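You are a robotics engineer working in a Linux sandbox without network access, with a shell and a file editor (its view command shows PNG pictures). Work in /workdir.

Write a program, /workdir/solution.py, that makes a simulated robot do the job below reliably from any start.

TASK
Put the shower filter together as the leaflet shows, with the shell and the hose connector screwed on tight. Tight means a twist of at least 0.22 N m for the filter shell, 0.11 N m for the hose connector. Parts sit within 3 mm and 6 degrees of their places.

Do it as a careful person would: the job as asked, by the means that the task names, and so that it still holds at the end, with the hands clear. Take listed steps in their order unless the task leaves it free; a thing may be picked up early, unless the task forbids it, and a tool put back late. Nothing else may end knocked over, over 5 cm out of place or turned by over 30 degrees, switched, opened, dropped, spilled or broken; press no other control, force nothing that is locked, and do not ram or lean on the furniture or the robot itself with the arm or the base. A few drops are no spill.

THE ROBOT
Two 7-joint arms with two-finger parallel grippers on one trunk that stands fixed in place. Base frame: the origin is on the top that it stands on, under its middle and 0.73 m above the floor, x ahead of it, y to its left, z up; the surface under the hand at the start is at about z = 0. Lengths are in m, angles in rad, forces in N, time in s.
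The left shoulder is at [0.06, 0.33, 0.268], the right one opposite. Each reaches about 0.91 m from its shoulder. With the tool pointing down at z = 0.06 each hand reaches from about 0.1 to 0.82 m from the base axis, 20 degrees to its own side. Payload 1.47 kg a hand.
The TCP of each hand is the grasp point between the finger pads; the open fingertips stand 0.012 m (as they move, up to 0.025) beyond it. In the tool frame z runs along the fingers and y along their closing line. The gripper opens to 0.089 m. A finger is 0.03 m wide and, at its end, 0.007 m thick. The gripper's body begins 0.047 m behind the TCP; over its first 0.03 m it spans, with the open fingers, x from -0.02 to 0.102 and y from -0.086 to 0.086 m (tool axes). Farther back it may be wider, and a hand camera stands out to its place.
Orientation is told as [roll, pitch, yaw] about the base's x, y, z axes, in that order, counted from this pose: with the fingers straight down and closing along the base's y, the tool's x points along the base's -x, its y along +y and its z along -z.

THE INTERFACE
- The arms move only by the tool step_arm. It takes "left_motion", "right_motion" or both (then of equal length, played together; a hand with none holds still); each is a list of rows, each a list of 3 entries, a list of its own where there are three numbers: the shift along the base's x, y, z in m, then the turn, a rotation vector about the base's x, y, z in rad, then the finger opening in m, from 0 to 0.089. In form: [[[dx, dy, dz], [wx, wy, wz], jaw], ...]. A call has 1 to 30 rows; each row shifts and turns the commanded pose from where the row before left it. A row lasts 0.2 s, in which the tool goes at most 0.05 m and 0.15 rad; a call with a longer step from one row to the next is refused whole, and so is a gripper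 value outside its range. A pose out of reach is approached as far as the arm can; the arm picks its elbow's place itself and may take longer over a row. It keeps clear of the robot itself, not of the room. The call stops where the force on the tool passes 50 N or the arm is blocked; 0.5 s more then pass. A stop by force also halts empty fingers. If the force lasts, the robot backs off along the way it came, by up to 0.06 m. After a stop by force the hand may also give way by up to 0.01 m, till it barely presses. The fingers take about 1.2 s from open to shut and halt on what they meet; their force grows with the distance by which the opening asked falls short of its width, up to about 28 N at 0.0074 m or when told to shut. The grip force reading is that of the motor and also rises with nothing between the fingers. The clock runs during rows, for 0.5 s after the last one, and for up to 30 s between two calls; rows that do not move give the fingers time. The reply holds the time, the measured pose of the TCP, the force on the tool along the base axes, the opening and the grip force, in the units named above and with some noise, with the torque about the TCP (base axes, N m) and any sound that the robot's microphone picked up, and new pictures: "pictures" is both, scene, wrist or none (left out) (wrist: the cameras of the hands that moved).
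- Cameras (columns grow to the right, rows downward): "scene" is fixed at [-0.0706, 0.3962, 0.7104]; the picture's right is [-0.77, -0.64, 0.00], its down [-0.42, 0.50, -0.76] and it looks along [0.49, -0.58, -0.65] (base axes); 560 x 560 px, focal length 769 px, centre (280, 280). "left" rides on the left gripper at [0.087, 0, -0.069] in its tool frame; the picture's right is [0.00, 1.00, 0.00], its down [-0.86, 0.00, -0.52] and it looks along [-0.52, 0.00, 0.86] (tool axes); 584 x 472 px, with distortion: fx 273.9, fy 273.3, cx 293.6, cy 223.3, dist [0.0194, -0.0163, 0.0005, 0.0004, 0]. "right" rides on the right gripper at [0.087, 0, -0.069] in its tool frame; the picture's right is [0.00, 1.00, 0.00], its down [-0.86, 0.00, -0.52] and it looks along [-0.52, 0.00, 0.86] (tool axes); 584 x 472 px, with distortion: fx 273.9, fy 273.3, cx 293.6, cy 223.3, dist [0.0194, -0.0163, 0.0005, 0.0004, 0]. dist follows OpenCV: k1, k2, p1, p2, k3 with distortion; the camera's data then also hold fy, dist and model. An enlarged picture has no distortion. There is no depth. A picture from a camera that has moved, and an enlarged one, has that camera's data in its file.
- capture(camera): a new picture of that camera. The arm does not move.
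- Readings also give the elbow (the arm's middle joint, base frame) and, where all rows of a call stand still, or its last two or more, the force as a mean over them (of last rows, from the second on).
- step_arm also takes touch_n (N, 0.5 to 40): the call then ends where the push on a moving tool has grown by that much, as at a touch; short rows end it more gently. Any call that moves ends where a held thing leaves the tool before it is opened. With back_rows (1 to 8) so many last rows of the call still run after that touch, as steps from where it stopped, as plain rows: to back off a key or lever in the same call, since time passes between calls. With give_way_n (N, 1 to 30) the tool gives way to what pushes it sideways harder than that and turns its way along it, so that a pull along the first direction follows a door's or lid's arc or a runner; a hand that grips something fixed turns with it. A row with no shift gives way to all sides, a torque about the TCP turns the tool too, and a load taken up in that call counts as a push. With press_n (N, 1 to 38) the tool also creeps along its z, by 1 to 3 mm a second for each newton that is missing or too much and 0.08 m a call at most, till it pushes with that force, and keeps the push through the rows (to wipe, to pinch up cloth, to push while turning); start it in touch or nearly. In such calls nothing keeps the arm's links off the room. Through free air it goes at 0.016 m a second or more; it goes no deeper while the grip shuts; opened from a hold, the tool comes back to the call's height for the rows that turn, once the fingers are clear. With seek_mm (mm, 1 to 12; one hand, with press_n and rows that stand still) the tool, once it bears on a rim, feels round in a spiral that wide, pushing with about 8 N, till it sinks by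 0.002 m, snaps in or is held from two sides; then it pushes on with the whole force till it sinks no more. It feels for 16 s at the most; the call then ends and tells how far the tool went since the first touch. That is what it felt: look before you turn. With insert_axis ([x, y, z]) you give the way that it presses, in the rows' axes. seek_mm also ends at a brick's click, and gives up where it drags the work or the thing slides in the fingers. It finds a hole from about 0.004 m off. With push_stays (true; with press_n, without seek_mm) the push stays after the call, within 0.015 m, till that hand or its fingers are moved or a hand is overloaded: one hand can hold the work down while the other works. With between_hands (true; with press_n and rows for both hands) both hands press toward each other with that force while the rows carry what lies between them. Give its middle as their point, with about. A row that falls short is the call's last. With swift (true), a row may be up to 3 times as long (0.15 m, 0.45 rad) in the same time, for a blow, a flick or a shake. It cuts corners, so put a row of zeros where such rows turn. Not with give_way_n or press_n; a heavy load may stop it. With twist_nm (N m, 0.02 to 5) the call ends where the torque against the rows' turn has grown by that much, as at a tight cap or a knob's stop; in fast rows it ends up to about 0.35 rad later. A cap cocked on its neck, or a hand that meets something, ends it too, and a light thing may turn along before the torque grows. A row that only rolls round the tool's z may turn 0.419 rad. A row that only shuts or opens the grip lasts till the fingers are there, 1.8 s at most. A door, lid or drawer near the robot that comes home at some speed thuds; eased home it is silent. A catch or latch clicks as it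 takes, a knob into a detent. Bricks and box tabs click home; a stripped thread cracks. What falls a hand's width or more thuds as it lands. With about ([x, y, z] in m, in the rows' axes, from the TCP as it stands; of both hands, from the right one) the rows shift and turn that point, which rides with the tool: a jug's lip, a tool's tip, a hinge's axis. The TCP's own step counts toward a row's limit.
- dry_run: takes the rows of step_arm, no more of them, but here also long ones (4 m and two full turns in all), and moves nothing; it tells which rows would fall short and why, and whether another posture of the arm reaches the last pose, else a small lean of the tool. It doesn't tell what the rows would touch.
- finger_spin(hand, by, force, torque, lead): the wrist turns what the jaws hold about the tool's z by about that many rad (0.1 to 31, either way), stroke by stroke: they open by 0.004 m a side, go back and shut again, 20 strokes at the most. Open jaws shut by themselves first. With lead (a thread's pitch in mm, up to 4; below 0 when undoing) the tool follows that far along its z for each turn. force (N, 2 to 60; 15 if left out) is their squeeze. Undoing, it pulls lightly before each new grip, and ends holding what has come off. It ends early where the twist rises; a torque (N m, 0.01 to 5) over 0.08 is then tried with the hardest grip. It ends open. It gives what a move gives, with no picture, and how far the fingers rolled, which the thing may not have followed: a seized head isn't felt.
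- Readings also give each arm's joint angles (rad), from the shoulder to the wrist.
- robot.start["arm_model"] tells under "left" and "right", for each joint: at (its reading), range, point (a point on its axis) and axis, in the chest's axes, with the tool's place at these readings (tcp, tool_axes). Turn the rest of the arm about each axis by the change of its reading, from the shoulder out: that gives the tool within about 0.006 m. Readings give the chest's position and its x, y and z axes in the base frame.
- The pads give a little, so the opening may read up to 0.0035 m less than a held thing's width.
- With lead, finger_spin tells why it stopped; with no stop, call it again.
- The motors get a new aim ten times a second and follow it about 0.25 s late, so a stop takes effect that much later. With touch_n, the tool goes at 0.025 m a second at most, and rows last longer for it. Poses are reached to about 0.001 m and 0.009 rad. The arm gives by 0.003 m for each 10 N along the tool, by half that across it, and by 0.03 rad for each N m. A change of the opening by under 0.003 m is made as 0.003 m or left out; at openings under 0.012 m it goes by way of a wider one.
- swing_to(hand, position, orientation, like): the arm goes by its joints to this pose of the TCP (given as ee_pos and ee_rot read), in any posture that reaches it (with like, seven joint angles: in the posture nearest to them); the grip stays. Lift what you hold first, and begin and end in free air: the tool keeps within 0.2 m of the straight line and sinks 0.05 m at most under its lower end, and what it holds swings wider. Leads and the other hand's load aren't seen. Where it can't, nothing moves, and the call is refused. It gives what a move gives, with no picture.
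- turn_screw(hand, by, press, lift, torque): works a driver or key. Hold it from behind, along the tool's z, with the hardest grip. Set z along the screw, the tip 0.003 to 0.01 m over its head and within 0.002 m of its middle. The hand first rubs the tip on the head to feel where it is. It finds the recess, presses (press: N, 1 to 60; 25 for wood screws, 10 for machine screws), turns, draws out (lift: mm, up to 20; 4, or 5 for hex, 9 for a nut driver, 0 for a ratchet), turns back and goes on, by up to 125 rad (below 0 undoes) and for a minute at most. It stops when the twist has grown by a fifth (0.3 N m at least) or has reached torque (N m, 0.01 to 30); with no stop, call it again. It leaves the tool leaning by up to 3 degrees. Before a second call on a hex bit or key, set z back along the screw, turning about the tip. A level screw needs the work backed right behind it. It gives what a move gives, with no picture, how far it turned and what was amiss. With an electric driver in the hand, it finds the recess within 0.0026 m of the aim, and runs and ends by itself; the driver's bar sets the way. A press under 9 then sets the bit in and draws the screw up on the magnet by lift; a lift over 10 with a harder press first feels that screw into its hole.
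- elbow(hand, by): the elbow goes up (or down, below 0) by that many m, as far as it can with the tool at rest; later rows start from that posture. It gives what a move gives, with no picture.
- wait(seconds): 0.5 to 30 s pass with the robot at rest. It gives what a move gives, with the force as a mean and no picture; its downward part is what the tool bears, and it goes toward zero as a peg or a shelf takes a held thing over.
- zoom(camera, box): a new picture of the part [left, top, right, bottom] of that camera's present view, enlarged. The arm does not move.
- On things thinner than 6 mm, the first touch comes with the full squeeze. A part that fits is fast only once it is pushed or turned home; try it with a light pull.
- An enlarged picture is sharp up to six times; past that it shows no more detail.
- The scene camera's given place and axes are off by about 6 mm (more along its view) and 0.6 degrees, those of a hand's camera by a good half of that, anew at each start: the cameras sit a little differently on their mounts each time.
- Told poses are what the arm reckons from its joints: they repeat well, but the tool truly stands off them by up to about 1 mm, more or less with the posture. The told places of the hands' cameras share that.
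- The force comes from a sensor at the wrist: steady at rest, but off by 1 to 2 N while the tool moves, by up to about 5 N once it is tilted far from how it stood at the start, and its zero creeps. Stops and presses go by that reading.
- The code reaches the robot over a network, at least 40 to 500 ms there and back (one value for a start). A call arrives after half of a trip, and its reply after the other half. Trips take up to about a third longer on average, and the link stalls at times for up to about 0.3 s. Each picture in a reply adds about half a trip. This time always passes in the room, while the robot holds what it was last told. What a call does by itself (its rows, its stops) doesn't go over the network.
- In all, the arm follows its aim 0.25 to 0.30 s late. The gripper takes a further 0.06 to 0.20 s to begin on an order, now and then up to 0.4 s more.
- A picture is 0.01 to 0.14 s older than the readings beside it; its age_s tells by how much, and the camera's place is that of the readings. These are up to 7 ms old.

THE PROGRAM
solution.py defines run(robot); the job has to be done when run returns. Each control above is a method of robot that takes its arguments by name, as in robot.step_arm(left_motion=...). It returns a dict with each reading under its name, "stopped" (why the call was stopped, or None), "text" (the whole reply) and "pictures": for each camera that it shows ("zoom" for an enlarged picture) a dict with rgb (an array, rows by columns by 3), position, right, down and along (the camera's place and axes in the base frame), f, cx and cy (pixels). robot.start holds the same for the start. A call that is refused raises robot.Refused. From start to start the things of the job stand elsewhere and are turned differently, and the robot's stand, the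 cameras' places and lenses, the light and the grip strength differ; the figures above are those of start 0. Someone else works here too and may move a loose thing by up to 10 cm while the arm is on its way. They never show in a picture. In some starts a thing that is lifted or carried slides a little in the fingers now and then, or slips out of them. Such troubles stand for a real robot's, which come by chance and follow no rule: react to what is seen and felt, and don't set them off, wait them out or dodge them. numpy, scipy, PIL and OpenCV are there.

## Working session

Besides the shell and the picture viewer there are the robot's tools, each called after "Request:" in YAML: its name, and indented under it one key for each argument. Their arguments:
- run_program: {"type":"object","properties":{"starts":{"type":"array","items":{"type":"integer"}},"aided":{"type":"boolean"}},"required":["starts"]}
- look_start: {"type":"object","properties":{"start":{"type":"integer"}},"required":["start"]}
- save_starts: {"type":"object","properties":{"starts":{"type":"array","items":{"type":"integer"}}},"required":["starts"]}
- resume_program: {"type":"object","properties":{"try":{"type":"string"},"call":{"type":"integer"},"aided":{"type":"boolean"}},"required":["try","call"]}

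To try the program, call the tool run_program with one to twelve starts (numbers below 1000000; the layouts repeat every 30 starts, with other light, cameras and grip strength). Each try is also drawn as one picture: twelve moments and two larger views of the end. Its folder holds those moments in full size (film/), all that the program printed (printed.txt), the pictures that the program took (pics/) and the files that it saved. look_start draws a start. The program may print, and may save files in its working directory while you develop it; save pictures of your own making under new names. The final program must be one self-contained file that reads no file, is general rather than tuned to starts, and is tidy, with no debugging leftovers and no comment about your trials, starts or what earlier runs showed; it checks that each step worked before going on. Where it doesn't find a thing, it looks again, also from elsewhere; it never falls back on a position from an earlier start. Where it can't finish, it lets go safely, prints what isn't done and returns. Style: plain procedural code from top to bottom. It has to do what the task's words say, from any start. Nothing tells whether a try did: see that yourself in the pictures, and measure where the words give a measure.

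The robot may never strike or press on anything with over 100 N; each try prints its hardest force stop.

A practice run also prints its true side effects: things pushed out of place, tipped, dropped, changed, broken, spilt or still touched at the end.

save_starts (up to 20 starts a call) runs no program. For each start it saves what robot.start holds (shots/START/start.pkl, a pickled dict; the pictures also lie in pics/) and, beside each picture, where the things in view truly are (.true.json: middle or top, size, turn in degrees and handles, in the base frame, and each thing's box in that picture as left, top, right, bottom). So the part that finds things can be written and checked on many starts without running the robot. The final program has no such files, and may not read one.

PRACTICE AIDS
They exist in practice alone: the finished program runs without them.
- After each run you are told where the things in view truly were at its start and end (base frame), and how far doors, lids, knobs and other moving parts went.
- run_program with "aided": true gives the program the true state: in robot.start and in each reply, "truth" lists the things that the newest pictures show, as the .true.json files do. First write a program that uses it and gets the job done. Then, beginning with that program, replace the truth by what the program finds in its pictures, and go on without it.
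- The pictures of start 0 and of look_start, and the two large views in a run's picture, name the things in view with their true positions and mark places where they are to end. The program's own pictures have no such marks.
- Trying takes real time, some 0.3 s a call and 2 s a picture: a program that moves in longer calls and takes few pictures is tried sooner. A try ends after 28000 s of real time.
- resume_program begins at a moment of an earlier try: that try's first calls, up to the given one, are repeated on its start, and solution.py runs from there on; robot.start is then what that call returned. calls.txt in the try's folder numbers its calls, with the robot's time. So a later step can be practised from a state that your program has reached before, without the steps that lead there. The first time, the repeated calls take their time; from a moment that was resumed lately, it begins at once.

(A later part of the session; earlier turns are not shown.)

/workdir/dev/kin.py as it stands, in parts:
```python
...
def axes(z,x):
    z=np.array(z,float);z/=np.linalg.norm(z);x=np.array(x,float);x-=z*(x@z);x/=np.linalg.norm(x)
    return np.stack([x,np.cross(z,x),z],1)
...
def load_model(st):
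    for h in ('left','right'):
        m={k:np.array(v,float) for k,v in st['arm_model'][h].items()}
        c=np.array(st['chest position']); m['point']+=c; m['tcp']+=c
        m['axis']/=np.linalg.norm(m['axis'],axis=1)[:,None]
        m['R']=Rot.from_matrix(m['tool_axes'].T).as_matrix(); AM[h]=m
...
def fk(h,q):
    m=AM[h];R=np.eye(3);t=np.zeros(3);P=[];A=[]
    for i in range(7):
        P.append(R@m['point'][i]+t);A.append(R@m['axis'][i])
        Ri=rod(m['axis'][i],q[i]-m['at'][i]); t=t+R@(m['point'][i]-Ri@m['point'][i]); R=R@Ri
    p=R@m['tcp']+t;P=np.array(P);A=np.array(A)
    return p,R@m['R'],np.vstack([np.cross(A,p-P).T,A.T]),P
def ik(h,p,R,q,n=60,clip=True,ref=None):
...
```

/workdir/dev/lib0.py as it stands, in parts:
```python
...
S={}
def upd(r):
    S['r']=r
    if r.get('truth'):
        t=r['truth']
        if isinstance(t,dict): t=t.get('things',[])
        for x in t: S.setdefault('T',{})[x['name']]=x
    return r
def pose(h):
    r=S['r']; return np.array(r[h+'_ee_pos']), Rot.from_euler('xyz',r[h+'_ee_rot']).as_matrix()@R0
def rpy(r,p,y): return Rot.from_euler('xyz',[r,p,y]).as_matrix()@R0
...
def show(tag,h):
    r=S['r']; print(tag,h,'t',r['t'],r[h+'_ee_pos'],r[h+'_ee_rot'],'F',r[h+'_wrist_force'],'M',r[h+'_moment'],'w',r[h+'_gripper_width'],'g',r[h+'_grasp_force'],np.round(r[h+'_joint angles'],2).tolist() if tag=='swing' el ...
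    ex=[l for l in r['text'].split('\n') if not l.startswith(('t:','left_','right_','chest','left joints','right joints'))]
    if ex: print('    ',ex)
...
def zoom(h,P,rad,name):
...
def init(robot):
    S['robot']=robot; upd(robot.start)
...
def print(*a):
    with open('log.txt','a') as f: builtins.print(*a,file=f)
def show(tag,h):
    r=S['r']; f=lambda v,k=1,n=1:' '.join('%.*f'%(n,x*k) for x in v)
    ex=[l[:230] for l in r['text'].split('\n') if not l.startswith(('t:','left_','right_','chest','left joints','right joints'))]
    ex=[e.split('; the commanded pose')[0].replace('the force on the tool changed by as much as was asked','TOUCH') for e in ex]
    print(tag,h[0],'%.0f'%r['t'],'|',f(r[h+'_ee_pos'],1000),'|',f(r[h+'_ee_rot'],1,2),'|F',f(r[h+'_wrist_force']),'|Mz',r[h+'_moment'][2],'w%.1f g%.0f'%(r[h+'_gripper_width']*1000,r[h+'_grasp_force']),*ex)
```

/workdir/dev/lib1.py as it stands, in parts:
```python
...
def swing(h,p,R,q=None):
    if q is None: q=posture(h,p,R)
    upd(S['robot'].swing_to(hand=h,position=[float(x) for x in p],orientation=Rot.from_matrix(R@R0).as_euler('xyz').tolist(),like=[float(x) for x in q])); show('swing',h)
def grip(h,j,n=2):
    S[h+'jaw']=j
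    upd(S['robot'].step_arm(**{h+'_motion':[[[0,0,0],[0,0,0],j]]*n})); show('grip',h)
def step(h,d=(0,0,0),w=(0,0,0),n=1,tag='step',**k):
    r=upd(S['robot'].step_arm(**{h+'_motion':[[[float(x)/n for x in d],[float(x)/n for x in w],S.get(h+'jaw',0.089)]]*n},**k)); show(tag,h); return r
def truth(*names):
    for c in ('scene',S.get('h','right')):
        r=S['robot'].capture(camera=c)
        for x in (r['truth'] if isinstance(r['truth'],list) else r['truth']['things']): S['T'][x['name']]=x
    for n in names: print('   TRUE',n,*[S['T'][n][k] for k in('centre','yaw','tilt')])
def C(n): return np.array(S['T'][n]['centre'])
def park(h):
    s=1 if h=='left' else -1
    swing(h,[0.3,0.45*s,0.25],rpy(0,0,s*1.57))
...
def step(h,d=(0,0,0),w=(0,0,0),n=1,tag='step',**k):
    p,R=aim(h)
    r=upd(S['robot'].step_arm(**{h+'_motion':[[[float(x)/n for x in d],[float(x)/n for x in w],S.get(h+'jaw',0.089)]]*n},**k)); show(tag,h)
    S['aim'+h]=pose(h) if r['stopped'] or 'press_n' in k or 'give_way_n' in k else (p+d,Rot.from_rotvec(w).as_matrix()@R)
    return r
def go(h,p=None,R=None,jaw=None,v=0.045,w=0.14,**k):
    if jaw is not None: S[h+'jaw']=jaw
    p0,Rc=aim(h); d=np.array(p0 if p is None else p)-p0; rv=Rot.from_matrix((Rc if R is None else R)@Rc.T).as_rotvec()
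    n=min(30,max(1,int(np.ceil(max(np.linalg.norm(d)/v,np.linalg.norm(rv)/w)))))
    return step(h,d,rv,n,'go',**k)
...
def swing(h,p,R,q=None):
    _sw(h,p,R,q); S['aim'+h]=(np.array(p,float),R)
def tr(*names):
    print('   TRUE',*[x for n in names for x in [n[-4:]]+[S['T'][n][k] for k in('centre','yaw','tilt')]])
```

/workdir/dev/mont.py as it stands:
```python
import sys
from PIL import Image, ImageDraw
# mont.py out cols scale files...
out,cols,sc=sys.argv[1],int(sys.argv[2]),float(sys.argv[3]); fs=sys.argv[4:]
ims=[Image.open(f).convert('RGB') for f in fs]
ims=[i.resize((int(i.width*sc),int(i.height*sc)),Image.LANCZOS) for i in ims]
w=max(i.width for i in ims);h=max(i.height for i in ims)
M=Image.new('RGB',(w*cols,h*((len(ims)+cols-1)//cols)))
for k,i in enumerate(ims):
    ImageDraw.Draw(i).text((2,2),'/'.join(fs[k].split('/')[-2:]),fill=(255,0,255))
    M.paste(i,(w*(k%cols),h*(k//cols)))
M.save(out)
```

View /tmp/a.png

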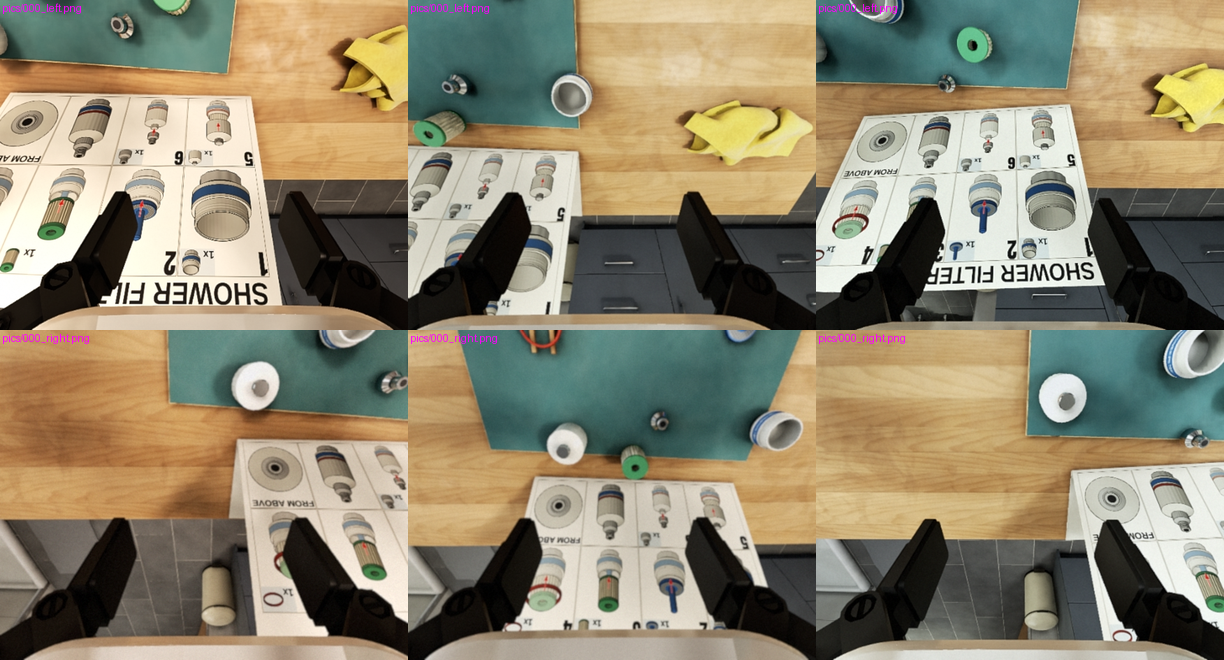

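```bash
cd /workdir && cat > /tmp/t.py <<'E'
import json,glob,numpy as np
for s in range(30):
    T={}
    for f in glob.glob(f'shots/{s}/pics/*.true.json'):
        t=json.load(open(f))
        for x in (t if isinstance(t,list) else t['things']): T[x['name']]=x
    print(s,' '.join('%s(%d,%d)'%(k.split()[-1][:4],*(np.array(T[k]['centre'][:2])*1000)) for k in ['teal work board','filter cup','strainer','pleated cartridge','sealing ring','filter shell','hose connector','shower filter leaflet','face cloth'] if k in T))
print(T['shower filter leaflet'],T.get('face cloth'))
E
python /tmp/t.py
cat > /tmp/t2.py <<'E'
exec(open('dev/kin.py').read())
load_model(pickle.load(open('shots/1/start.pkl','rb')))
np.set_printoptions(precision=2,suppress=True,linewidth=170)
for x,y in [(0.2,-0.2),(0.2,-0.1),(0.2,0),(0.25,0.0),(0.25,0.05),(0.3,0.05),(0.3,-0.1)]:
  for az in (-60,-75,-90,-105):
    a=np.radians(az);t=np.radians(9)
    R=axes([np.cos(a)*np.cos(t),np.sin(a)*np.cos(t),-np.sin(t)],[0,0,1])
    ref=np.array([-0.4,1.1,0.95,2.55,2.27,0.7,2.3])
    q,e=ik('left',np.array([x,y,0.035]),R,ref,ref=ref)
    print(x,y,az,q,'%.3f'%e,fk('left',q)[3][3],fk('left',q)[3][5])
E
python /tmp/t2.py
```

```text
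0 boar(302,-160) cup(338,105) stra(197,-94) cart(410,-116) ring(236,-280) shel(429,-207) conn(487,-5) leaf(600,-173) clot(462,393)
1 boar(267,15) cup(286,-3) stra(137,36) cart(322,176) ring(203,-106) shel(362,-111) conn(357,102) leaf(551,86) clot(412,543)
2 boar(302,-58) cup(384,183) stra(240,99) cart(439,-44) ring(240,-180) shel(407,-159) conn(372,-1) leaf(593,-39) clot(462,493)
3 boar(303,74) cup(318,32) stra(170,157) cart(376,163) ring(245,-50) shel(374,-130) conn(437,100) leaf(587,127)
4 boar(318,-14) cup(322,19) stra(278,204) cart(412,-81) ring(263,-140) shel(418,-159) conn(452,-19) leaf(593,1)
5 boar(278,89) cup(240,66) stra(146,120) cart(359,252) ring(224,-37) shel(390,-125) conn(387,191) leaf(544,32) clot(412,593)
6 boar(285,-52) cup(307,-5) stra(198,-2) cart(391,-71) ring(219,-172) shel(387,-256) conn(392,-134) leaf(594,-4)
7 boar(302,-84) cup(308,-118) stra(178,-22) cart(368,115) ring(255,-213) shel(388,-284) conn(403,-52) leaf(592,-122)
8 boar(300,-128) cup(277,-148) stra(239,86) cart(407,-124) ring(243,-252) shel(358,-7) conn(377,-198) leaf(590,-94)
9 boar(255,-2) cup(239,-26) stra(166,149) cart(385,83) ring(207,-130) shel(310,-135) conn(382,-15) leaf(544,13)
10 boar(322,-6) cup(281,-43) stra(280,229) cart(443,196) ring(269,-132) shel(399,-103) conn(386,52) leaf(596,-22) clot(462,543)
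11 boar(262,46) cup(277,87) stra(158,183) cart(379,207) ring(204,-77) shel(329,-158) conn(332,-86) leaf(538,1)
12 boar(314,-45) cup(375,-319) stra(204,-2) cart(444,75) ring(257,-169) shel(365,-188) conn(363,-37) leaf(590,-50)
13 boar(320,0) cup(290,2) stra(245,184) cart(451,-106) ring(265,-125) shel(351,-203) conn(429,-4) leaf(599,-9)
14 boar(309,-15) cup(319,89) stra(230,2) cart(450,139) ring(247,-137) shel(357,-184) conn(439,50) leaf(595,-46) clot(462,493)
15 boar(270,50) cup(343,290) stra(171,113) cart(302,27) ring(215,-75) shel(388,55) conn(336,206) leaf(555,56) clot(412,593)
16 boar(293,-137) cup(320,107) stra(181,-115) cart(417,51) ring(238,-262) shel(360,-70) conn(391,-328) leaf(592,-90) clot(462,393)
17 boar(326,1) cup(404,297) stra(176,36) cart(390,38) ring(269,-123) shel(413,-128) conn(407,108) leaf(587,41)
18 boar(320,-100) cup(252,-99) stra(189,31) cart(431,98) ring(265,-225) shel(407,-35) conn(432,-305) leaf(588,-44)
19 boar(270,-100) cup(226,-152) stra(161,2) cart(317,-92) ring(215,-225) shel(339,-286) conn(370,-152) leaf(546,-110)
20 boar(291,-74) cup(319,-98) stra(192,103) cart(351,128) ring(236,-199) shel(378,-3) conn(412,122) leaf(589,-57) clot(462,493)
21 boar(317,-107) cup(367,138) stra(196,68) cart(359,26) ring(271,-236) shel(390,-121) conn(420,-38) leaf(604,-150) clot(462,393)
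22 boar(326,-35) cup(405,-271) stra(203,12) cart(361,-65) ring(268,-158) shel(421,-186) conn(442,38) leaf(589,81)
23 boar(270,-100) cup(227,-98) stra(226,87) cart(400,115) ring(215,-225) shel(385,-10) conn(398,-303) leaf(544,-98) clot(412,443)
24 boar(270,-50) cup(295,-88) stra(114,-34) cart(334,52) ring(215,-175) shel(340,-220) conn(365,-70) leaf(533,-74)
25 boar(269,-43) cup(252,-88) stra(181,-6) cart(387,118) ring(209,-166) shel(333,-255) conn(376,-49) leaf(540,-2)
26 boar(328,-161) cup(344,-433) stra(194,10) cart(381,36) ring(273,-286) shel(430,-108) conn(448,-197) leaf(590,-53)
27 boar(300,16) cup(300,16) stra(196,62) cart(408,22) ring(249,-110) shel(398,-141) conn(359,105) leaf(584,105)
28 boar(323,1) cup(291,138) stra(201,170) cart(409,176) ring(266,-123) shel(413,-216) conn(352,-140) leaf(581,-15) clot(462,543)
29 boar(319,56) cup(425,-174) stra(235,66) cart(408,135) ring(266,-70) shel(392,-75) conn(403,0) leaf(594,87)
{'name': 'shower filter leaflet', 'centre': [0.594, 0.087, 0.133], 'size': [0.42, 0.193, 0.265], 'yaw': -88.0, 'tilt': 0, 'foot_top_z': [0.0, 0.265], 'box': [169, 221, 457, 426]} None
0.2 -0.2 -60 [0.02 1.54 1.03 2.44 2.85 1.43 1.92] 0.000 [0.35 0.28 0.25] [0.14 0.04 0.1 ]
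0.2 -0.2 -75 [-0.04  1.35  1.01  2.4   2.74  1.05  2.1 ] 0.000 [0.35 0.3  0.3 ] [0.2  0.05 0.11]
0.2 -0.2 -90 [-0.07  1.27  1.02  2.3   2.48  0.72  2.34] 0.000 [0.35 0.31 0.33] [0.25 0.04 0.13]
0.2 -0.2 -105 [-0.07  1.25  1.06  2.19  2.02  0.48  2.75] 0.000 [0.35 0.3  0.34] [0.29 0.02 0.14]
0.2 -0.1 -60 [-0.28  1.48  0.87  2.72  2.63  1.43  1.91] 0.000 [0.35 0.37 0.26] [0.14 0.14 0.1 ]
0.2 -0.1 -75 [-0.34  1.28  0.92  2.67  2.53  1.05  2.12] 0.000 [0.35 0.39 0.32] [0.2  0.15 0.11]
0.2 -0.1 -90 [-0.38  1.19  0.98  2.57  2.28  0.72  2.38] 0.000 [0.34 0.39 0.35] [0.25 0.14 0.13]
0.2 -0.1 -105 [-0.34  1.11  1.01  2.48  1.85  0.58  2.83] 0.000 [0.33 0.38 0.37] [0.28 0.12 0.14]
0.2 0 -60 [-0.59  1.31  0.63  2.92  2.3   1.32  1.98] 0.000 [0.32 0.47 0.3 ] [0.14 0.24 0.1 ]
0.2 0 -75 [-0.67  1.12  0.77  2.87  2.19  0.96  2.24] 0.000 [0.3  0.48 0.36] [0.2  0.24 0.12]
0.2 0 -90 [-0.69  1.02  0.89  2.79  1.92  0.73  2.58] 0.000 [0.29 0.47 0.39] [0.24 0.23 0.14]
0.2 0 -105 [-0.53  0.84  0.85  2.71  1.57  0.81  2.98] 0.000 [0.29 0.42 0.44] [0.27 0.22 0.15]
0.25 0.0 -60 [-0.67  1.2   0.75  2.87  2.36  1.18  2.12] 0.000 [0.31 0.48 0.34] [0.19 0.24 0.11]
0.25 0.0 -75 [-0.73  1.08  0.87  2.78  2.16  0.86  2.38] 0.000 [0.29 0.48 0.38] [0.24 0.24 0.13]
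0.25 0.0 -90 [-0.69  0.96  0.92  2.7   1.82  0.73  2.77] 0.000 [0.29 0.46 0.41] [0.28 0.23 0.14]
0.25 0.0 -105 [-0.47  0.78  0.78  2.6   1.48  0.89  3.05] 0.066 [0.28 0.4  0.45] [0.31 0.22 0.15]
0.25 0.05 -60 [-0.83  1.07  0.67  2.94  2.16  1.11  2.22] 0.000 [0.27 0.51 0.37] [0.18 0.29 0.12]
0.25 0.05 -75 [-0.87  0.94  0.8   2.87  1.94  0.87  2.54] 0.000 [0.26 0.5  0.41] [0.23 0.29 0.14]
0.25 0.05 -90 [-0.74  0.79  0.8   2.78  1.63  0.88  2.89] 0.000 [0.26 0.46 0.45] [0.27 0.28 0.15]
0.25 0.05 -105 [-0.49  0.67  0.64  2.66  1.36  1.03  3.05] 0.090 [0.26 0.4  0.47] [0.31 0.27 0.15]
0.3 0.05 -60 [-0.88  1.03  0.8   2.85  2.2   1.    2.35] 0.000 [0.26 0.51 0.39] [0.23 0.28 0.13]
0.3 0.05 -75 [-0.87  0.92  0.87  2.76  1.91  0.82  2.68] 0.000 [0.25 0.5  0.42] [0.27 0.28 0.14]
0.3 0.05 -90 [-0.69  0.76  0.78  2.66  1.57  0.9   3.03] 0.000 [0.26 0.45 0.45] [0.31 0.28 0.15]
0.3 0.05 -105 [-0.39  0.66  0.54  2.52  1.32  1.11  3.05] 0.187 [0.27 0.39 0.47] [0.35 0.28 0.15]
0.3 -0.1 -60 [-0.39  1.29  0.95  2.58  2.67  1.15  2.12] 0.000 [0.34 0.4  0.32] [0.24 0.14 0.11]
0.3 -0.1 -75 [-0.43  1.19  0.98  2.48  2.43  0.81  2.35] 0.000 [0.34 0.41 0.35] [0.29 0.14 0.13]
0.3 -0.1 -90 [-0.43  1.15  1.02  2.38  2.02  0.58  2.72] 0.000 [0.33 0.41 0.36] [0.33 0.13 0.14]
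0.3 -0.1 -105 [-0.26  0.95  0.87  2.31  1.58  0.74  3.05] 0.150 [0.32 0.36 0.41] [0.35 0.13 0.15]
```

```bash
cd /workdir && cat > dev/exp3.py <<'E'
CUP='filter cup'
def pick(h,n,z,j,up,R,dest,R2=None):
    for t in range(3):
        truth(); c=C(n)
        swing(h,[c[0],c[1],0.2],R); grip(h,j); c=C(n)
        go(h,[c[0],c[1],0.17],R)
        go(h,[c[0],c[1],z],R,v=0.02); grip(h,0)
        if go(h,[c[0],c[1],up],R,v=0.02)['stopped']: continue
        if go(h,[*C(dest)[:2],up],R if R2 is None else R2,v=0.02)['stopped']: continue
        return
def hold():
    c=C(CUP); a=np.radians(-80);t=np.radians(9)
    R=axes([np.cos(a)*np.cos(t),np.sin(a)*np.cos(t),-np.sin(t)],[0,0,1])
    ref=np.array([-0.4,1.1,0.95,2.55,2.27,0.7,2.3])
    p=np.array([c[0],c[1],0.034])-R[:,2]*0.010; p[2]=0.035
    pre=p-R[:,2]*0.06
    q,e=ik('left',pre+[0,0,0.12],R,ref,ref=ref)
    swing('left',pre+[0,0,0.12],R,q)
    go('left',pre,R,v=0.03); go('left',p,R,v=0.02); grip('left',0); tr(CUP)
def run(robot):
    init(robot); load_model(robot.start); truth()
    var=int(round(C(CUP)[0]*1000))%2
    park('left'); h='right'; R=rpy(0,0,-1.57)
    for n,z,j,up in [('strainer',0.07,0.03,0.135),('pleated cartridge',0.072,0.07,0.16)]:
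        pick(h,n,z,j,up,R,CUP)
        step(h,[0,0,-0.08],n=16,touch_n=3); tr(n,CUP)
        grip(h,j); step(h,[0,0,0.07],n=2)
    n='sealing ring'; truth(); c=C(n); R=rpy(0,0,np.radians(S['T'][n]['yaw']+90))
    R=rpy(0,0,-1.57)
    swing(h,[c[0],c[1],0.18],R); grip(h,0.02)
    go(h,[c[0],c[1],0.0435],R,v=0.02)
    for j in (0.026,0.029,0.032,0.035): grip(h,j)
    step(h,[0,0,0.095],n=8); tr(n)
    truth(); d=C(CUP)-C(n); d[2]=0; step(h,d,n=10);  d=C(CUP)-C(n); d[2]=0; step(h,d)
    step(h,[0,0,-0.02],n=8,touch_n=1.5); tr(n,CUP)
    grip(h,0.02); tr(n,CUP); step(h,[0,0,0.02],n=2); cup=C(CUP); zoom(h,cup+[0,0,.03],0.05,'w1')
    R=rpy(0,0,-0.2)
    go(h,cup+[0,0,0.1],R); grip(h,0.048)
    go(h,cup+[0,0,0.047],R,touch_n=1.5,v=0.003); tr(n,CUP)
    for k in range(4):
        step(h,w=[0,0,-0.8],n=6,press_n=3); tr(n,CUP)
    step(h,[0,0,0.06],n=3); tr(n,CUP)
    zoom(h,cup+[0,0,.025],0.045,'w2')
    if C(n)[2]>0.056: return
    for n,z,j,up,dest,tq in (('filter shell',0.058,0.07,0.16,CUP,0.33),('hose connector',0.038,0.04,0.17,'filter shell',0.165)):
        R=rpy(0,0,np.radians(100+40))
        pick(h,n,z,j+0.01,up,rpy(0,0,3.14) if C(n)[0]<0.36 else rpy(0,0,2.2),dest,R); truth(n,dest)
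        if dest==CUP:
            hold(); d=C(CUP)-C(n); d[2]=0; step(h,d)
        zoom('left',C(CUP)+[0,0,.02],0.045,'h0'+n[0])
        step(h,[0,0,-0.07],n=14,touch_n=3); tr(n,CUP)
        step(h,n=4,press_n=8); tr(n,CUP)
        for s in range(24):
            r=step(h,w=[0,0,-1.4],n=10,press_n=6,twist_nm=tq); tr(n,CUP); show('   hold','left')
            p=pose(h)[0]
            if r['stopped']: break
            grip(h,j)
            go(h,p,R,w=0.14); grip(h,0)
        upd(robot.wait(seconds=0.5)); show('wait',h)
        zoom('left',C(CUP)+[0,0,.02],0.045,'h1'+n[0])
        grip(h,j); zoom(h,C(n),0.05,'w3'+n[0]); step(h,[0,0,0.1],n=3); tr(n,CUP)
E
cat dev/lib0.py dev/kin.py dev/lib1.py dev/exp3.py > solution.py
```

```text
(no output)
```

Request:
run_program:
  starts: [25,9]
  aided: true

```text
start 25: the program ran to its end; ended at 253 s after 139 calls; force stops 2, the hardest at 69 N; side effects: filter connector is still touched; picture: runs/013_start25/film.png
truly, at the start (base frame, m): filter cup middle [0.252, -0.088, 0.038], turned -179.0 degrees; strainer middle [0.181, -0.006, 0.035], turned 65.0 degrees; pleated cartridge middle [0.387, 0.118, 0.039], turned -146.0 degrees; sealing ring middle [0.209, -0.166, 0.02], turned -92.0 degrees; filter shell middle [0.333, -0.255, 0.045], turned 35.0 degrees; hose connector middle [0.376, -0.049, 0.028], turned 127.0 degrees; shower filter leaflet middle [0.54, -0.002, 0.133], turned -90.0 degrees; teal work board middle [0.269, -0.043, 0.009], turned -92.0 degrees
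truly, at the end (base frame, m): filter cup middle [0.279, -0.059, 0.04], turned 2.0 degrees; pleated cartridge middle [0.304, -0.105, 0.035], turned -140.0 degrees; sealing ring middle [0.227, -0.025, 0.013], turned -48.0 degrees; filter shell middle [0.468, 0.046, 0.03], turned 37.0 degrees; hose connector middle [0.325, 0.082, 0.028], turned 18.0 degrees; teal work board middle [0.269, -0.043, 0.009], turned -92.0 degrees; shower filter leaflet middle [0.583, -0.01, 0.133], turned -93.0 degrees

start 9: the program ran to its end; ended at 81 s after 54 calls; force stops 0; side effects: none; picture: runs/013_start9/film.png
truly, at the start (base frame, m): filter cup middle [0.239, -0.026, 0.038], turned -53.0 degrees; strainer middle [0.166, 0.149, 0.035], turned 130.0 degrees; pleated cartridge middle [0.385, 0.083, 0.039], turned 104.0 degrees; sealing ring middle [0.207, -0.13, 0.02], turned -87.0 degrees; filter shell middle [0.31, -0.135, 0.045], turned 100.0 degrees; hose connector middle [0.382, -0.015, 0.028], turned 51.0 degrees; shower filter leaflet middle [0.544, 0.013, 0.133], turned -91.0 degrees; teal work board middle [0.255, -0.002, 0.009], turned -87.0 degrees
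truly, at the end (base frame, m): filter cup middle [0.248, -0.021, 0.038], turned -135.0 degrees; strainer middle [0.248, -0.022, 0.059], turned 47.0 degrees; pleated cartridge middle [0.248, -0.023, 0.072], turned 9.0 degrees; sealing ring middle [0.248, -0.022, 0.061], turned -173.0 degrees; filter shell middle [0.31, -0.135, 0.045], turned 100.0 degrees; hose connector middle [0.382, -0.015, 0.028], turned 51.0 degrees; teal work board middle [0.255, -0.002, 0.009], turned -87.0 degrees; face cloth middle [0.412, 0.543, 0.018], its own corners [[0.469, 0.545, 0.003], [0.446, 0.442, 0.018], [0.392, 0.421, 0.029], [0.469, 0.66, 0.003]], 29% lying open; shower filter leaflet middle [0.544, 0.013, 0.133], turned -91.0 degrees
```

```bash
cd /workdir && tail -n +32 runs/013_start25/log.txt | head -70 | cut -c1-200; echo; tail -n 22 runs/013_start9/log.txt | cut -c1-200
```

```text
   TRUE ring [0.209, -0.166, 0.116] -92.0 1
step r 61 | 250.9 -88.7 138.2 | 0.00 -0.00 -1.57 |F -0.2 0.1 -0.3 |Mz 0.0 w34.8 g0
step r 62 | 271.1 -57.3 138.0 | 0.00 -0.00 -1.57 |F 0.2 -0.2 -0.3 |Mz 0.0 w34.8 g0
step r 64 | 270.9 -57.4 118.8 | 0.00 0.00 -1.57 |F -0.2 0.0 0.0 |Mz 0.0 w34.8 g0
   TRUE ring [0.271, -0.057, 0.096] -92.0 0  cup [0.282, -0.037, 0.04] 143.0 95
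grip r 66 | 270.9 -57.4 118.9 | 0.00 0.00 -1.57 |F 0.0 0.1 0.1 |Mz 0.0 w20.5 g0
   TRUE ring [0.274, -0.055, 0.047] -70.0 63  cup [0.282, -0.037, 0.04] 143.0 95
step r 67 | 270.7 -57.9 138.6 | 0.00 0.00 -1.57 |F 0.2 0.3 -0.2 |Mz 0.0 w20.5 g0
go r 70 | 282.2 -36.7 140.4 | -0.00 -0.00 -0.20 |F 0.4 0.0 -0.2 |Mz -0.01 w20.5 g0
grip r 72 | 282.2 -37.0 140.5 | 0.00 -0.00 -0.20 |F 0.2 0.0 0.0 |Mz 0.0 w47.5 g0
go r 76 | 282.0 -37.0 88.8 | -0.00 -0.00 -0.20 |F 0.0 0.3 0.0 |Mz 0.0 w47.5 g0
   TRUE ring [0.274, -0.055, 0.047] -70.0 63  cup [0.282, -0.037, 0.04] 143.0 95
step r 78 | 283.0 -36.1 87.2 | 0.00 -0.00 -1.00 |F 1.0 1.1 3.7 |Mz 0.01 w48.0 g1
   TRUE ring [0.267, -0.047, 0.047] -101.0 67  cup [0.283, -0.035, 0.04] 113.0 95
step r 80 | 282.2 -36.2 87.0 | 0.01 0.00 -1.80 |F 1.0 0.6 3.0 |Mz 0.01 w47.5 g1
   TRUE ring [0.263, -0.049, 0.039] -156.0 72  cup [0.284, -0.042, 0.04] 102.0 93
step r 82 | 283.8 -36.6 89.4 | 0.00 0.01 -2.60 |F 3.0 -0.5 5.1 |Mz 0.05 w48.0 g1
   TRUE ring [0.261, -0.055, 0.039] 160.0 78  cup [0.282, -0.049, 0.04] 105.0 86
step r 84 | 282.9 -37.5 91.8 | 0.01 0.00 2.88 |F 1.1 -1.5 3.8 |Mz 0.03 w48.0 g0
   TRUE ring [0.254, -0.046, 0.039] -86.0 90  cup [0.28, -0.05, 0.04] 57.0 82
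step r 86 | 281.6 -36.7 150.3 | 0.00 0.00 2.88 |F 0.2 0.0 -0.1 |Mz -0.01 w47.5 g0
   TRUE ring [0.254, -0.046, 0.039] -86.0 90  cup [0.286, -0.053, 0.04] 34.0 95
swing r 89 | 333.3 -255.5 200.0 | 0.00 -0.00 3.13 |F 0.2 0.3 -0.2 |Mz 0.01 w47.5 g0
grip r 91 | 333.3 -255.0 200.0 | 0.00 -0.00 3.14 |F 0.2 0.6 0.1 |Mz 0.0 w80.3 g0
go r 92 | 333.5 -254.8 169.9 | 0.00 -0.00 3.14 |F 0.4 0.0 0.1 |Mz 0.01 w80.3 g0
go r 94 | 333.4 -255.1 57.3 | 0.00 -0.00 3.14 |F 0.2 0.1 0.2 |Mz 0.0 w80.3 g0
grip r 96 | 333.3 -255.1 57.6 | 0.00 -0.00 3.14 |F 0.3 0.3 0.2 |Mz -0.01 w58.3 g28
go r 98 | 332.9 -255.1 160.1 | 0.00 -0.00 3.14 |F 0.0 0.2 -0.8 |Mz -0.01 w58.3 g27
go r 101 | 285.2 -51.8 159.8 | -0.00 0.00 2.45 |F 0.5 0.5 0.1 |Mz -0.01 w58.3 g26
   TRUE filter shell [0.285, -0.052, 0.147] -5.0 0
   TRUE filter cup [0.286, -0.053, 0.04] 34.0 95
swing l 109 | 273.9 14.8 164.7 | 0.01 1.41 1.76 |F 0.2 0.2 -0.1 |Mz -0.02 w88.9 g0
go l 111 | 273.4 14.0 51.9 | 0.03 1.42 1.77 |F -0.4 -0.2 2.5 |Mz 0.0 w88.9 g0 stops so far: 1, the hardest at 69 N stopped in row 4 (left hand): the force on the tool passed its limit at 69 N (the rea
go l 112 | 275.6 8.7 50.7 | 0.02 1.41 1.77 |F -0.8 0.7 1.5 |Mz 0.07 w88.9 g0 stops so far: 2, the hardest at 69 N stopped in row 2 (left hand): the force on the tool passed its limit at 50 N (the read
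grip l 114 | 275.4 8.3 50.7 | 0.00 1.41 1.75 |F 0.2 0.2 0.0 |Mz -0.02 w0.0 g17 stops so far: 2, the hardest at 69 N
   TRUE  cup [0.286, -0.053, 0.04] 34.0 95
step r 115 | 286.4 -53.3 159.2 | -0.00 0.00 2.45 |F 0.4 0.2 -0.7 |Mz 0.0 w58.3 g27 stops so far: 2, the hardest at 69 N
step r 119 | 286.7 -53.2 110.5 | -0.00 0.00 2.45 |F 0.2 0.3 -0.3 |Mz 0.0 w58.3 g27 stops so far: 2, the hardest at 69 N stopped in row 12 (right hand): TOUCH
   TRUE hell [0.286, -0.053, 0.097] -5.0 1  cup [0.286, -0.054, 0.04] 33.0 95
step r 121 | 287.2 -52.1 110.0 | -0.01 0.00 2.45 |F -2.1 0.8 8.3 |Mz -0.04 w58.3 g27 stops so far: 2, the hardest at 69 N
   TRUE hell [0.287, -0.052, 0.097] -5.0 2  cup [0.287, -0.053, 0.04] 33.0 95
step r 123 | 287.8 -52.6 110.5 | -0.01 0.00 1.05 |F 1.3 -0.7 8.1 |Mz 0.01 w58.3 g27 stops so far: 2, the hardest at 69 N
   TRUE hell [0.288, -0.052, 0.098] -85.0 2  cup [0.285, -0.056, 0.04] 16.0 96
   hold l 123 | 275.5 8.3 50.8 | 0.00 1.41 1.75 |F 0.1 0.3 0.2 |Mz -0.01 w0.0 g17 stops so far: 2, the hardest at 69 N
grip r 126 | 287.8 -52.6 110.5 | -0.01 0.00 1.05 |F 0.2 0.3 -0.1 |Mz -0.01 w69.5 g0 stops so far: 2, the hardest at 69 N
go r 128 | 286.5 -53.8 106.9 | 0.01 0.00 2.44 |F 0.0 0.3 -0.3 |Mz -0.01 w69.5 g0 stops so far: 2, the hardest at 69 N
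grip r 130 | 286.5 -53.9 106.8 | 0.01 0.00 2.44 |F -0.1 0.3 -0.3 |Mz -0.01 w0.0 g22 stops so far: 2, the hardest at 69 N
step r 133 | 287.4 -52.4 92.6 | 0.01 -0.01 1.04 |F -1.0 1.1 7.2 |Mz -0.01 w0.0 g22 stops so far: 2, the hardest at 69 N
   TRUE hell [0.401, 0.058, 0.039] -53.0 89  cup [0.278, -0.057, 0.039] 20.0 91
   hold l 133 | 275.4 8.3 50.8 | 0.00 1.41 1.75 |F 0.2 0.3 -0.1 |Mz -0.02 w0.0 g18 stops so far: 2, the hardest at 69 N
grip r 136 | 287.2 -52.7 92.4 | 0.01 -0.00 1.04 |F 0.1 0.5 -0.3 |Mz 0.0 w70.0 g0 stops so far: 2, the hardest at 69 N
go r 139 | 286.5 -53.4 90.1 | -0.00 0.00 2.45 |F 0.4 0.3 0.0 |Mz 0.0 w70.4 g0 stops so far: 2, the hardest at 69 N
grip r 141 | 287.3 -51.8 93.3 | -0.01 0.00 2.44 |F -0.1 1.3 5.2 |Mz -0.01 w0.0 g22 stops so far: 2, the hardest at 69 N
step r 142 | 287.1 -52.1 93.6 | -0.01 0.01 2.33 |F 0.2 0.4 0.9 |Mz -0.01 w0.0 g22 stops so far: 2, the hardest at 69 N stopped in row 3 (right hand): the held thing left the tool
   TRUE hell [0.401, 0.058, 0.039] -53.0 89  cup [0.284, -0.054, 0.04] 26.0 91
   hold l 142 | 275.4 8.3 50.7 | 0.00 1.41 1.75 |F 0.3 0.3 0.0 |Mz -0.04 w0.0 g18 stops so far: 2, the hardest at 69 N stopped in row 3 (right hand): the held thing left the tool
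wait r 144 | 287.0 -52.0 93.5 | -0.01 0.01 2.33 |F 0.2 0.4 0.7 |Mz -0.02 w0.0 g22 stops so far: 2, the hardest at 69 N
grip r 146 | 287.0 -51.7 93.0 | -0.01 0.00 2.33 |F 0.0 0.2 0.1 |Mz -0.01 w69.5 g0 stops so far: 2, the hardest at 69 N
step r 148 | 286.8 -51.9 193.5 | -0.01 0.00 2.33 |F 0.2 0.1 -0.2 |Mz -0.01 w69.5 g0 stops so far: 2, the hardest at 69 N
   TRUE hell [0.401, 0.058, 0.039] -53.0 89  cup [0.279, -0.059, 0.04] 2.0 96
swing r 151 | 378.6 -52.0 200.3 | -0.00 -0.00 2.20 |F 0.3 0.5 -0.3 |Mz -0.01 w69.5 g0 stops so far: 2, the hardest at 69 N
grip r 152 | 378.2 -52.0 200.2 | -0.00 -0.00 2.20 |F 0.1 0.5 -0.2 |Mz -0.01 w49.5 g0 stops so far: 2, the hardest at 69 N
go r 153 | 378.3 -52.4 169.8 | -0.00 -0.00 2.20 |F 0.4 0.3 -0.2 |Mz -0.02 w49.5 g0 stops so far: 2, the hardest at 69 N
go r 156 | 377.8 -52.0 37.9 | -0.00 -0.00 2.20 |F -0.1 0.4 0.0 |Mz -0.01 w49.5 g0 stops so far: 2, the hardest at 69 N
grip r 157 | 377.6 -52.2 38.0 | -0.00 -0.00 2.20 |F -0.3 -0.2 0.7 |Mz -0.01 w29.9 g28 stops so far: 2, the hardest at 69 N
go r 160 | 377.4 -52.8 169.8 | 0.00 -0.00 2.20 |F -0.4 0.2 -0.7 |Mz -0.01 w29.9 g28 stops so far: 2, the hardest at 69 N
go r 162 | 400.5 57.9 169.5 | 0.00 -0.00 2.44 |F 0.1 0.1 -0.7 |Mz 0.0 w29.9 g29 stops so far: 2, the hardest at 69 N
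   TRUE hose connector [0.401, 0.057, 0.159] 144.0 0
   TRUE filter shell [0.401, 0.058, 0.039] -53.0 89
step r 166 | 400.9 57.8 99.4 | 0.00 -0.00 2.44 |F -0.1 0.3 -0.4 |Mz -0.02 w29.9 g28 stops so far: 2, the hardest at 69 N

   TRUE ring [0.207, -0.13, 0.116] -87.0 0
step r 57 | 238.9 -25.7 138.9 | 0.00 0.00 -1.57 |F 0.2 0.0 -0.1 |Mz 0.0 w34.8 g0
step r 58 | 239.0 -26.0 139.0 | 0.00 0.00 -1.57 |F 0.2 0.0 0.0 |Mz 0.0 w34.8 g0
step r 60 | 239.1 -25.8 124.1 | 0.00 0.00 -1.57 |F 0.3 0.0 0.3 |Mz 0.0 w34.8 g0 stopped in row 8 (right hand): TOUCH
   TRUE ring [0.239, -0.026, 0.101] -87.0 0  cup [0.239, -0.026, 0.038] -52.0 0
grip r 62 | 239.0 -25.8 125.0 | 0.00 0.00 -1.57 |F 0.9 -0.2 2.1 |Mz -0.01 w19.6 g1
   TRUE ring [0.239, -0.026, 0.063] -86.0 13  cup [0.239, -0.026, 0.038] -52.0 0
step r 63 | 238.5 -26.4 144.0 | 0.00 0.00 -1.57 |F 0.2 0.1 0.0 |Mz -0.01 w19.6 g0
go r 66 | 238.8 -25.9 137.5 | 0.00 0.00 -0.20 |F 0.0 0.1 0.2 |Mz 0.0 w19.6 g0
grip r 68 | 238.9 -25.8 137.6 | 0.00 0.00 -0.20 |F 0.1 0.1 -0.1 |Mz 0.0 w47.5 g0
go r 72 | 238.9 -25.6 93.8 | 0.00 0.00 -0.20 |F 0.1 0.0 0.1 |Mz 0.0 w47.5 g0 stopped in row 17 (right hand): TOUCH
   TRUE ring [0.239, -0.026, 0.063] -86.0 12  cup [0.239, -0.026, 0.038] -52.0 0
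step r 74 | 238.7 -26.0 97.5 | -0.00 0.00 -1.00 |F -1.1 -2.6 5.8 |Mz 0.04 w48.4 g3
   TRUE ring [0.232, -0.016, 0.067] -98.0 10  cup [0.233, -0.021, 0.042] -62.0 13
step r 76 | 238.9 -25.3 95.7 | -0.00 0.00 -1.80 |F -1.5 -0.4 3.8 |Mz 0.03 w48.0 g2
   TRUE ring [0.236, -0.026, 0.063] -110.0 13  cup [0.235, -0.026, 0.039] -71.0 3
step r 77 | 239.1 -25.3 94.8 | -0.01 0.01 -2.60 |F -1.6 1.2 3.1 |Mz 0.04 w48.0 g2
   TRUE ring [0.24, -0.021, 0.063] -137.0 13  cup [0.239, -0.02, 0.039] -98.0 3
step r 79 | 239.1 -25.5 93.8 | -0.00 0.00 2.89 |F 0.9 2.0 2.2 |Mz 0.02 w48.0 g2
   TRUE ring [0.248, -0.023, 0.062] -173.0 13  cup [0.248, -0.022, 0.039] -134.0 2
step r 81 | 238.3 -26.4 152.8 | -0.00 0.00 2.89 |F 0.3 0.0 -0.1 |Mz -0.01 w47.5 g0
   TRUE ring [0.248, -0.022, 0.061] -173.0 11  cup [0.248, -0.021, 0.038] -135.0 0
```

View /workdir/runs/013_start25/film.png

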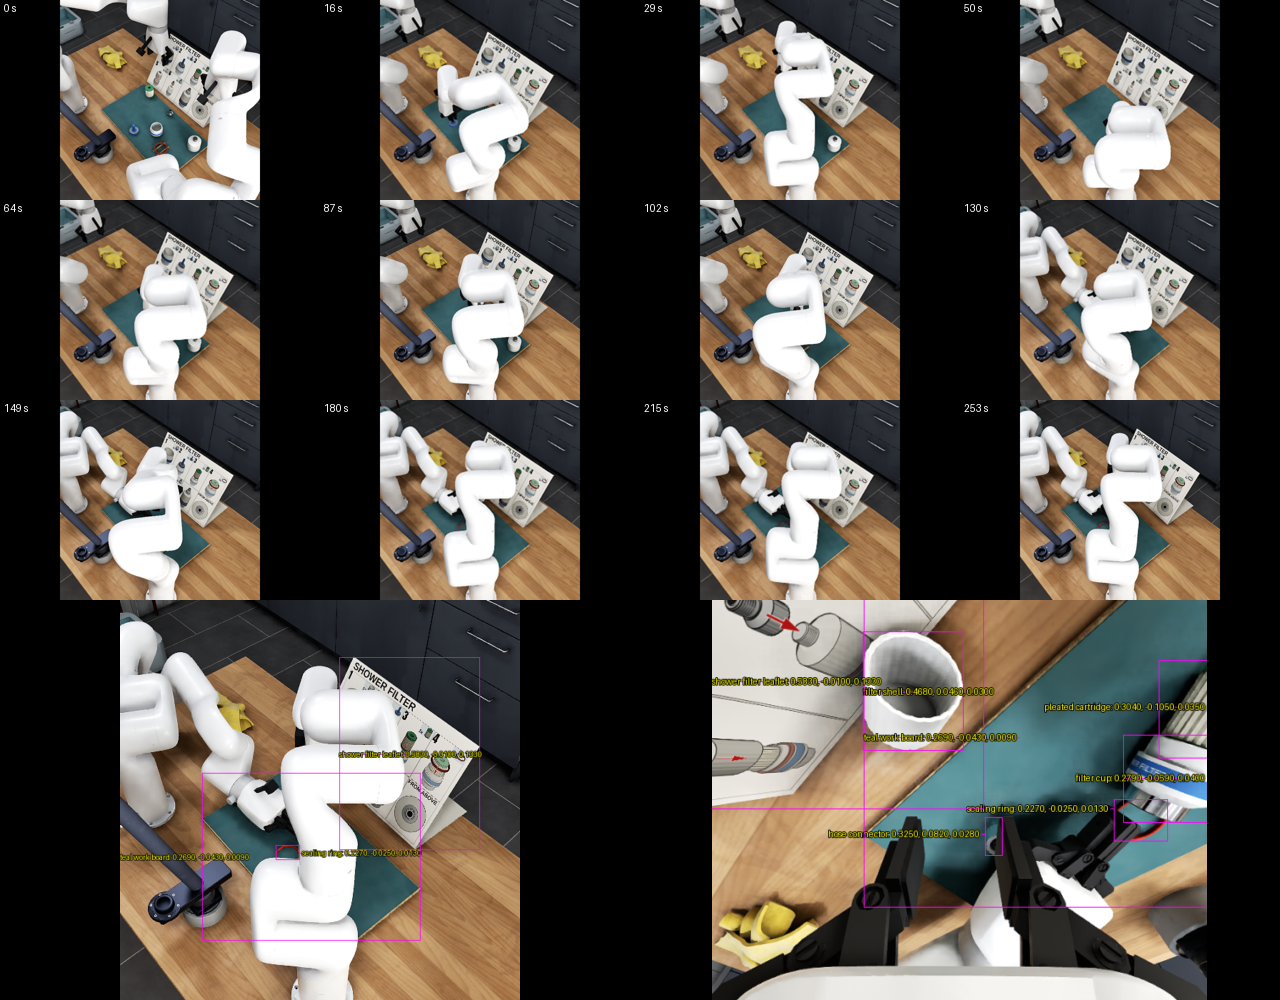

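```bash
cd /workdir && head -32 runs/013_start25/log.txt | cut -c1-160; grep -m1 "passed its limit" runs/013_start25/log.txt; ls runs/013_start25/film runs/013_start25/*.png; python dev/mont.py /tmp/a.png 2 1.0 $(ls runs/013_start25/film/* | sed -n '4p;8p')
```

```text
swing l 4 | 300.7 449.6 250.0 | -0.00 -0.00 1.57 |F 0.0 -0.4 0.1 |Mz 0.01 w88.9 g0
swing r 8 | 180.8 -6.1 199.2 | 0.00 0.00 -1.57 |F -0.2 0.0 0.2 |Mz 0.0 w88.9 g0
grip r 10 | 181.0 -6.1 199.8 | 0.00 0.00 -1.57 |F 0.2 0.0 0.2 |Mz 0.0 w29.9 g0
go r 11 | 180.7 -6.2 169.5 | 0.00 0.00 -1.57 |F -0.1 0.2 0.1 |Mz -0.01 w29.9 g0
go r 12 | 180.8 -5.9 70.0 | 0.00 0.00 -1.57 |F -0.1 0.0 -0.1 |Mz 0.0 w29.9 g0
grip r 14 | 180.6 -6.2 69.9 | 0.00 0.00 -1.57 |F -0.1 0.0 -0.3 |Mz 0.0 w12.1 g28
go r 16 | 181.1 -6.2 134.8 | 0.00 0.00 -1.57 |F -0.3 0.3 -0.1 |Mz -0.01 w12.1 g28
go r 18 | 251.9 -88.5 134.9 | 0.00 0.00 -1.57 |F -0.3 0.3 0.0 |Mz 0.0 w12.1 g28
step r 20 | 251.8 -88.5 93.7 | 0.00 0.00 -1.57 |F -0.1 -0.3 1.3 |Mz 0.0 w12.1 g28 stopped in row 10 (right hand): TOUCH
   TRUE iner [0.252, -0.088, 0.059] 65.0 0  cup [0.252, -0.088, 0.038] -179.0 0
grip r 22 | 251.8 -88.5 93.6 | 0.00 0.00 -1.57 |F 0.1 0.1 0.1 |Mz 0.0 w29.7 g0
step r 23 | 251.5 -89.0 164.3 | 0.00 0.00 -1.57 |F -0.2 -0.1 0.1 |Mz 0.0 w29.7 g0
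swing r 26 | 386.7 118.5 200.4 | 0.00 0.00 -1.57 |F -0.2 0.0 0.1 |Mz 0.0 w29.7 g0
grip r 28 | 386.6 118.2 200.4 | 0.00 0.00 -1.57 |F -0.1 0.0 0.0 |Mz 0.0 w69.5 g0
go r 29 | 387.0 118.1 170.2 | 0.00 0.00 -1.57 |F -0.1 0.3 -0.1 |Mz 0.0 w69.5 g0
go r 31 | 387.4 118.2 71.7 | 0.00 0.00 -1.57 |F 0.0 -0.1 -0.2 |Mz 0.01 w69.5 g0
grip r 33 | 387.2 118.2 71.8 | 0.00 0.00 -1.57 |F -0.1 0.0 0.1 |Mz 0.0 w44.0 g28
go r 35 | 387.0 117.8 160.4 | 0.00 0.00 -1.57 |F -0.1 -0.1 -0.8 |Mz 0.0 w44.0 g28
go r 38 | 252.1 -87.6 159.6 | -0.00 -0.00 -1.57 |F 0.1 0.3 -0.7 |Mz 0.0 w44.0 g28
step r 41 | 251.6 -87.5 123.3 | -0.00 -0.00 -1.57 |F 0.1 0.2 -2.1 |Mz 0.0 w44.0 g27 stopped in row 9 (right hand): TOUCH
   TRUE idge [0.251, -0.088, 0.091] -146.0 1  cup [0.251, -0.089, 0.038] -179.0 0
grip r 43 | 251.8 -87.3 124.1 | -0.00 -0.00 -1.57 |F -0.1 0.1 -0.2 |Mz -0.01 w70.0 g0
step r 44 | 251.7 -87.8 194.0 | 0.00 -0.00 -1.57 |F -0.1 0.0 -0.4 |Mz -0.01 w70.0 g0
swing r 46 | 208.4 -166.2 180.4 | 0.00 -0.00 -1.57 |F 0.1 0.0 -0.2 |Mz -0.01 w70.4 g0
grip r 48 | 208.5 -165.9 180.5 | -0.00 -0.00 -1.57 |F 0.2 0.0 -0.1 |Mz 0.0 w19.6 g0
go r 50 | 208.6 -166.5 43.4 | 0.00 -0.00 -1.57 |F 0.2 -0.1 -0.1 |Mz 0.01 w19.6 g0
grip r 52 | 208.5 -166.5 43.5 | 0.00 0.00 -1.57 |F 0.0 0.0 -0.1 |Mz 0.0 w25.5 g0
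grip r 53 | 208.5 -166.5 43.5 | 0.00 0.00 -1.57 |F -0.2 -0.2 -0.2 |Mz -0.01 w28.4 g0
grip r 54 | 208.5 -166.5 43.5 | 0.00 0.00 -1.57 |F -0.3 0.1 -0.2 |Mz 0.0 w31.2 g0
grip r 55 | 208.5 -166.5 43.4 | 0.00 0.00 -1.57 |F -0.2 -0.1 -0.2 |Mz 0.0 w34.8 g0
step r 58 | 208.6 -166.7 138.6 | 0.00 0.00 -1.57 |F -0.2 0.2 0.0 |Mz 0.0 w34.8 g0
   TRUE ring [0.209, -0.166, 0.116] -92.0 1
go l 111 | 273.4 14.0 51.9 | 0.03 1.42 1.77 |F -0.4 -0.2 2.5 |Mz 0.0 w88.9 g0 stops so far: 1, the hardest at 69 N stopped in row 4 (left hand): the force on the tool passed its limit at 69 N (the readings are from after the stop)
runs/013_start25/film.png
runs/013_start25/h0f.png
runs/013_start25/h0h.png
runs/013_start25/h1f.png
runs/013_start25/h1h.png
runs/013_start25/w1.png
runs/013_start25/w2.png
runs/013_start25/w3f.png
runs/013_start25/w3h.png

runs/013_start25/film:
00_0s.png
01_16s.png
02_29s.png
03_50s.png
04_64s.png
05_87s.png
06_102s.png
07_130s.png
08_149s.png
09_180s.png
10_215s.png
11_253s.png
```

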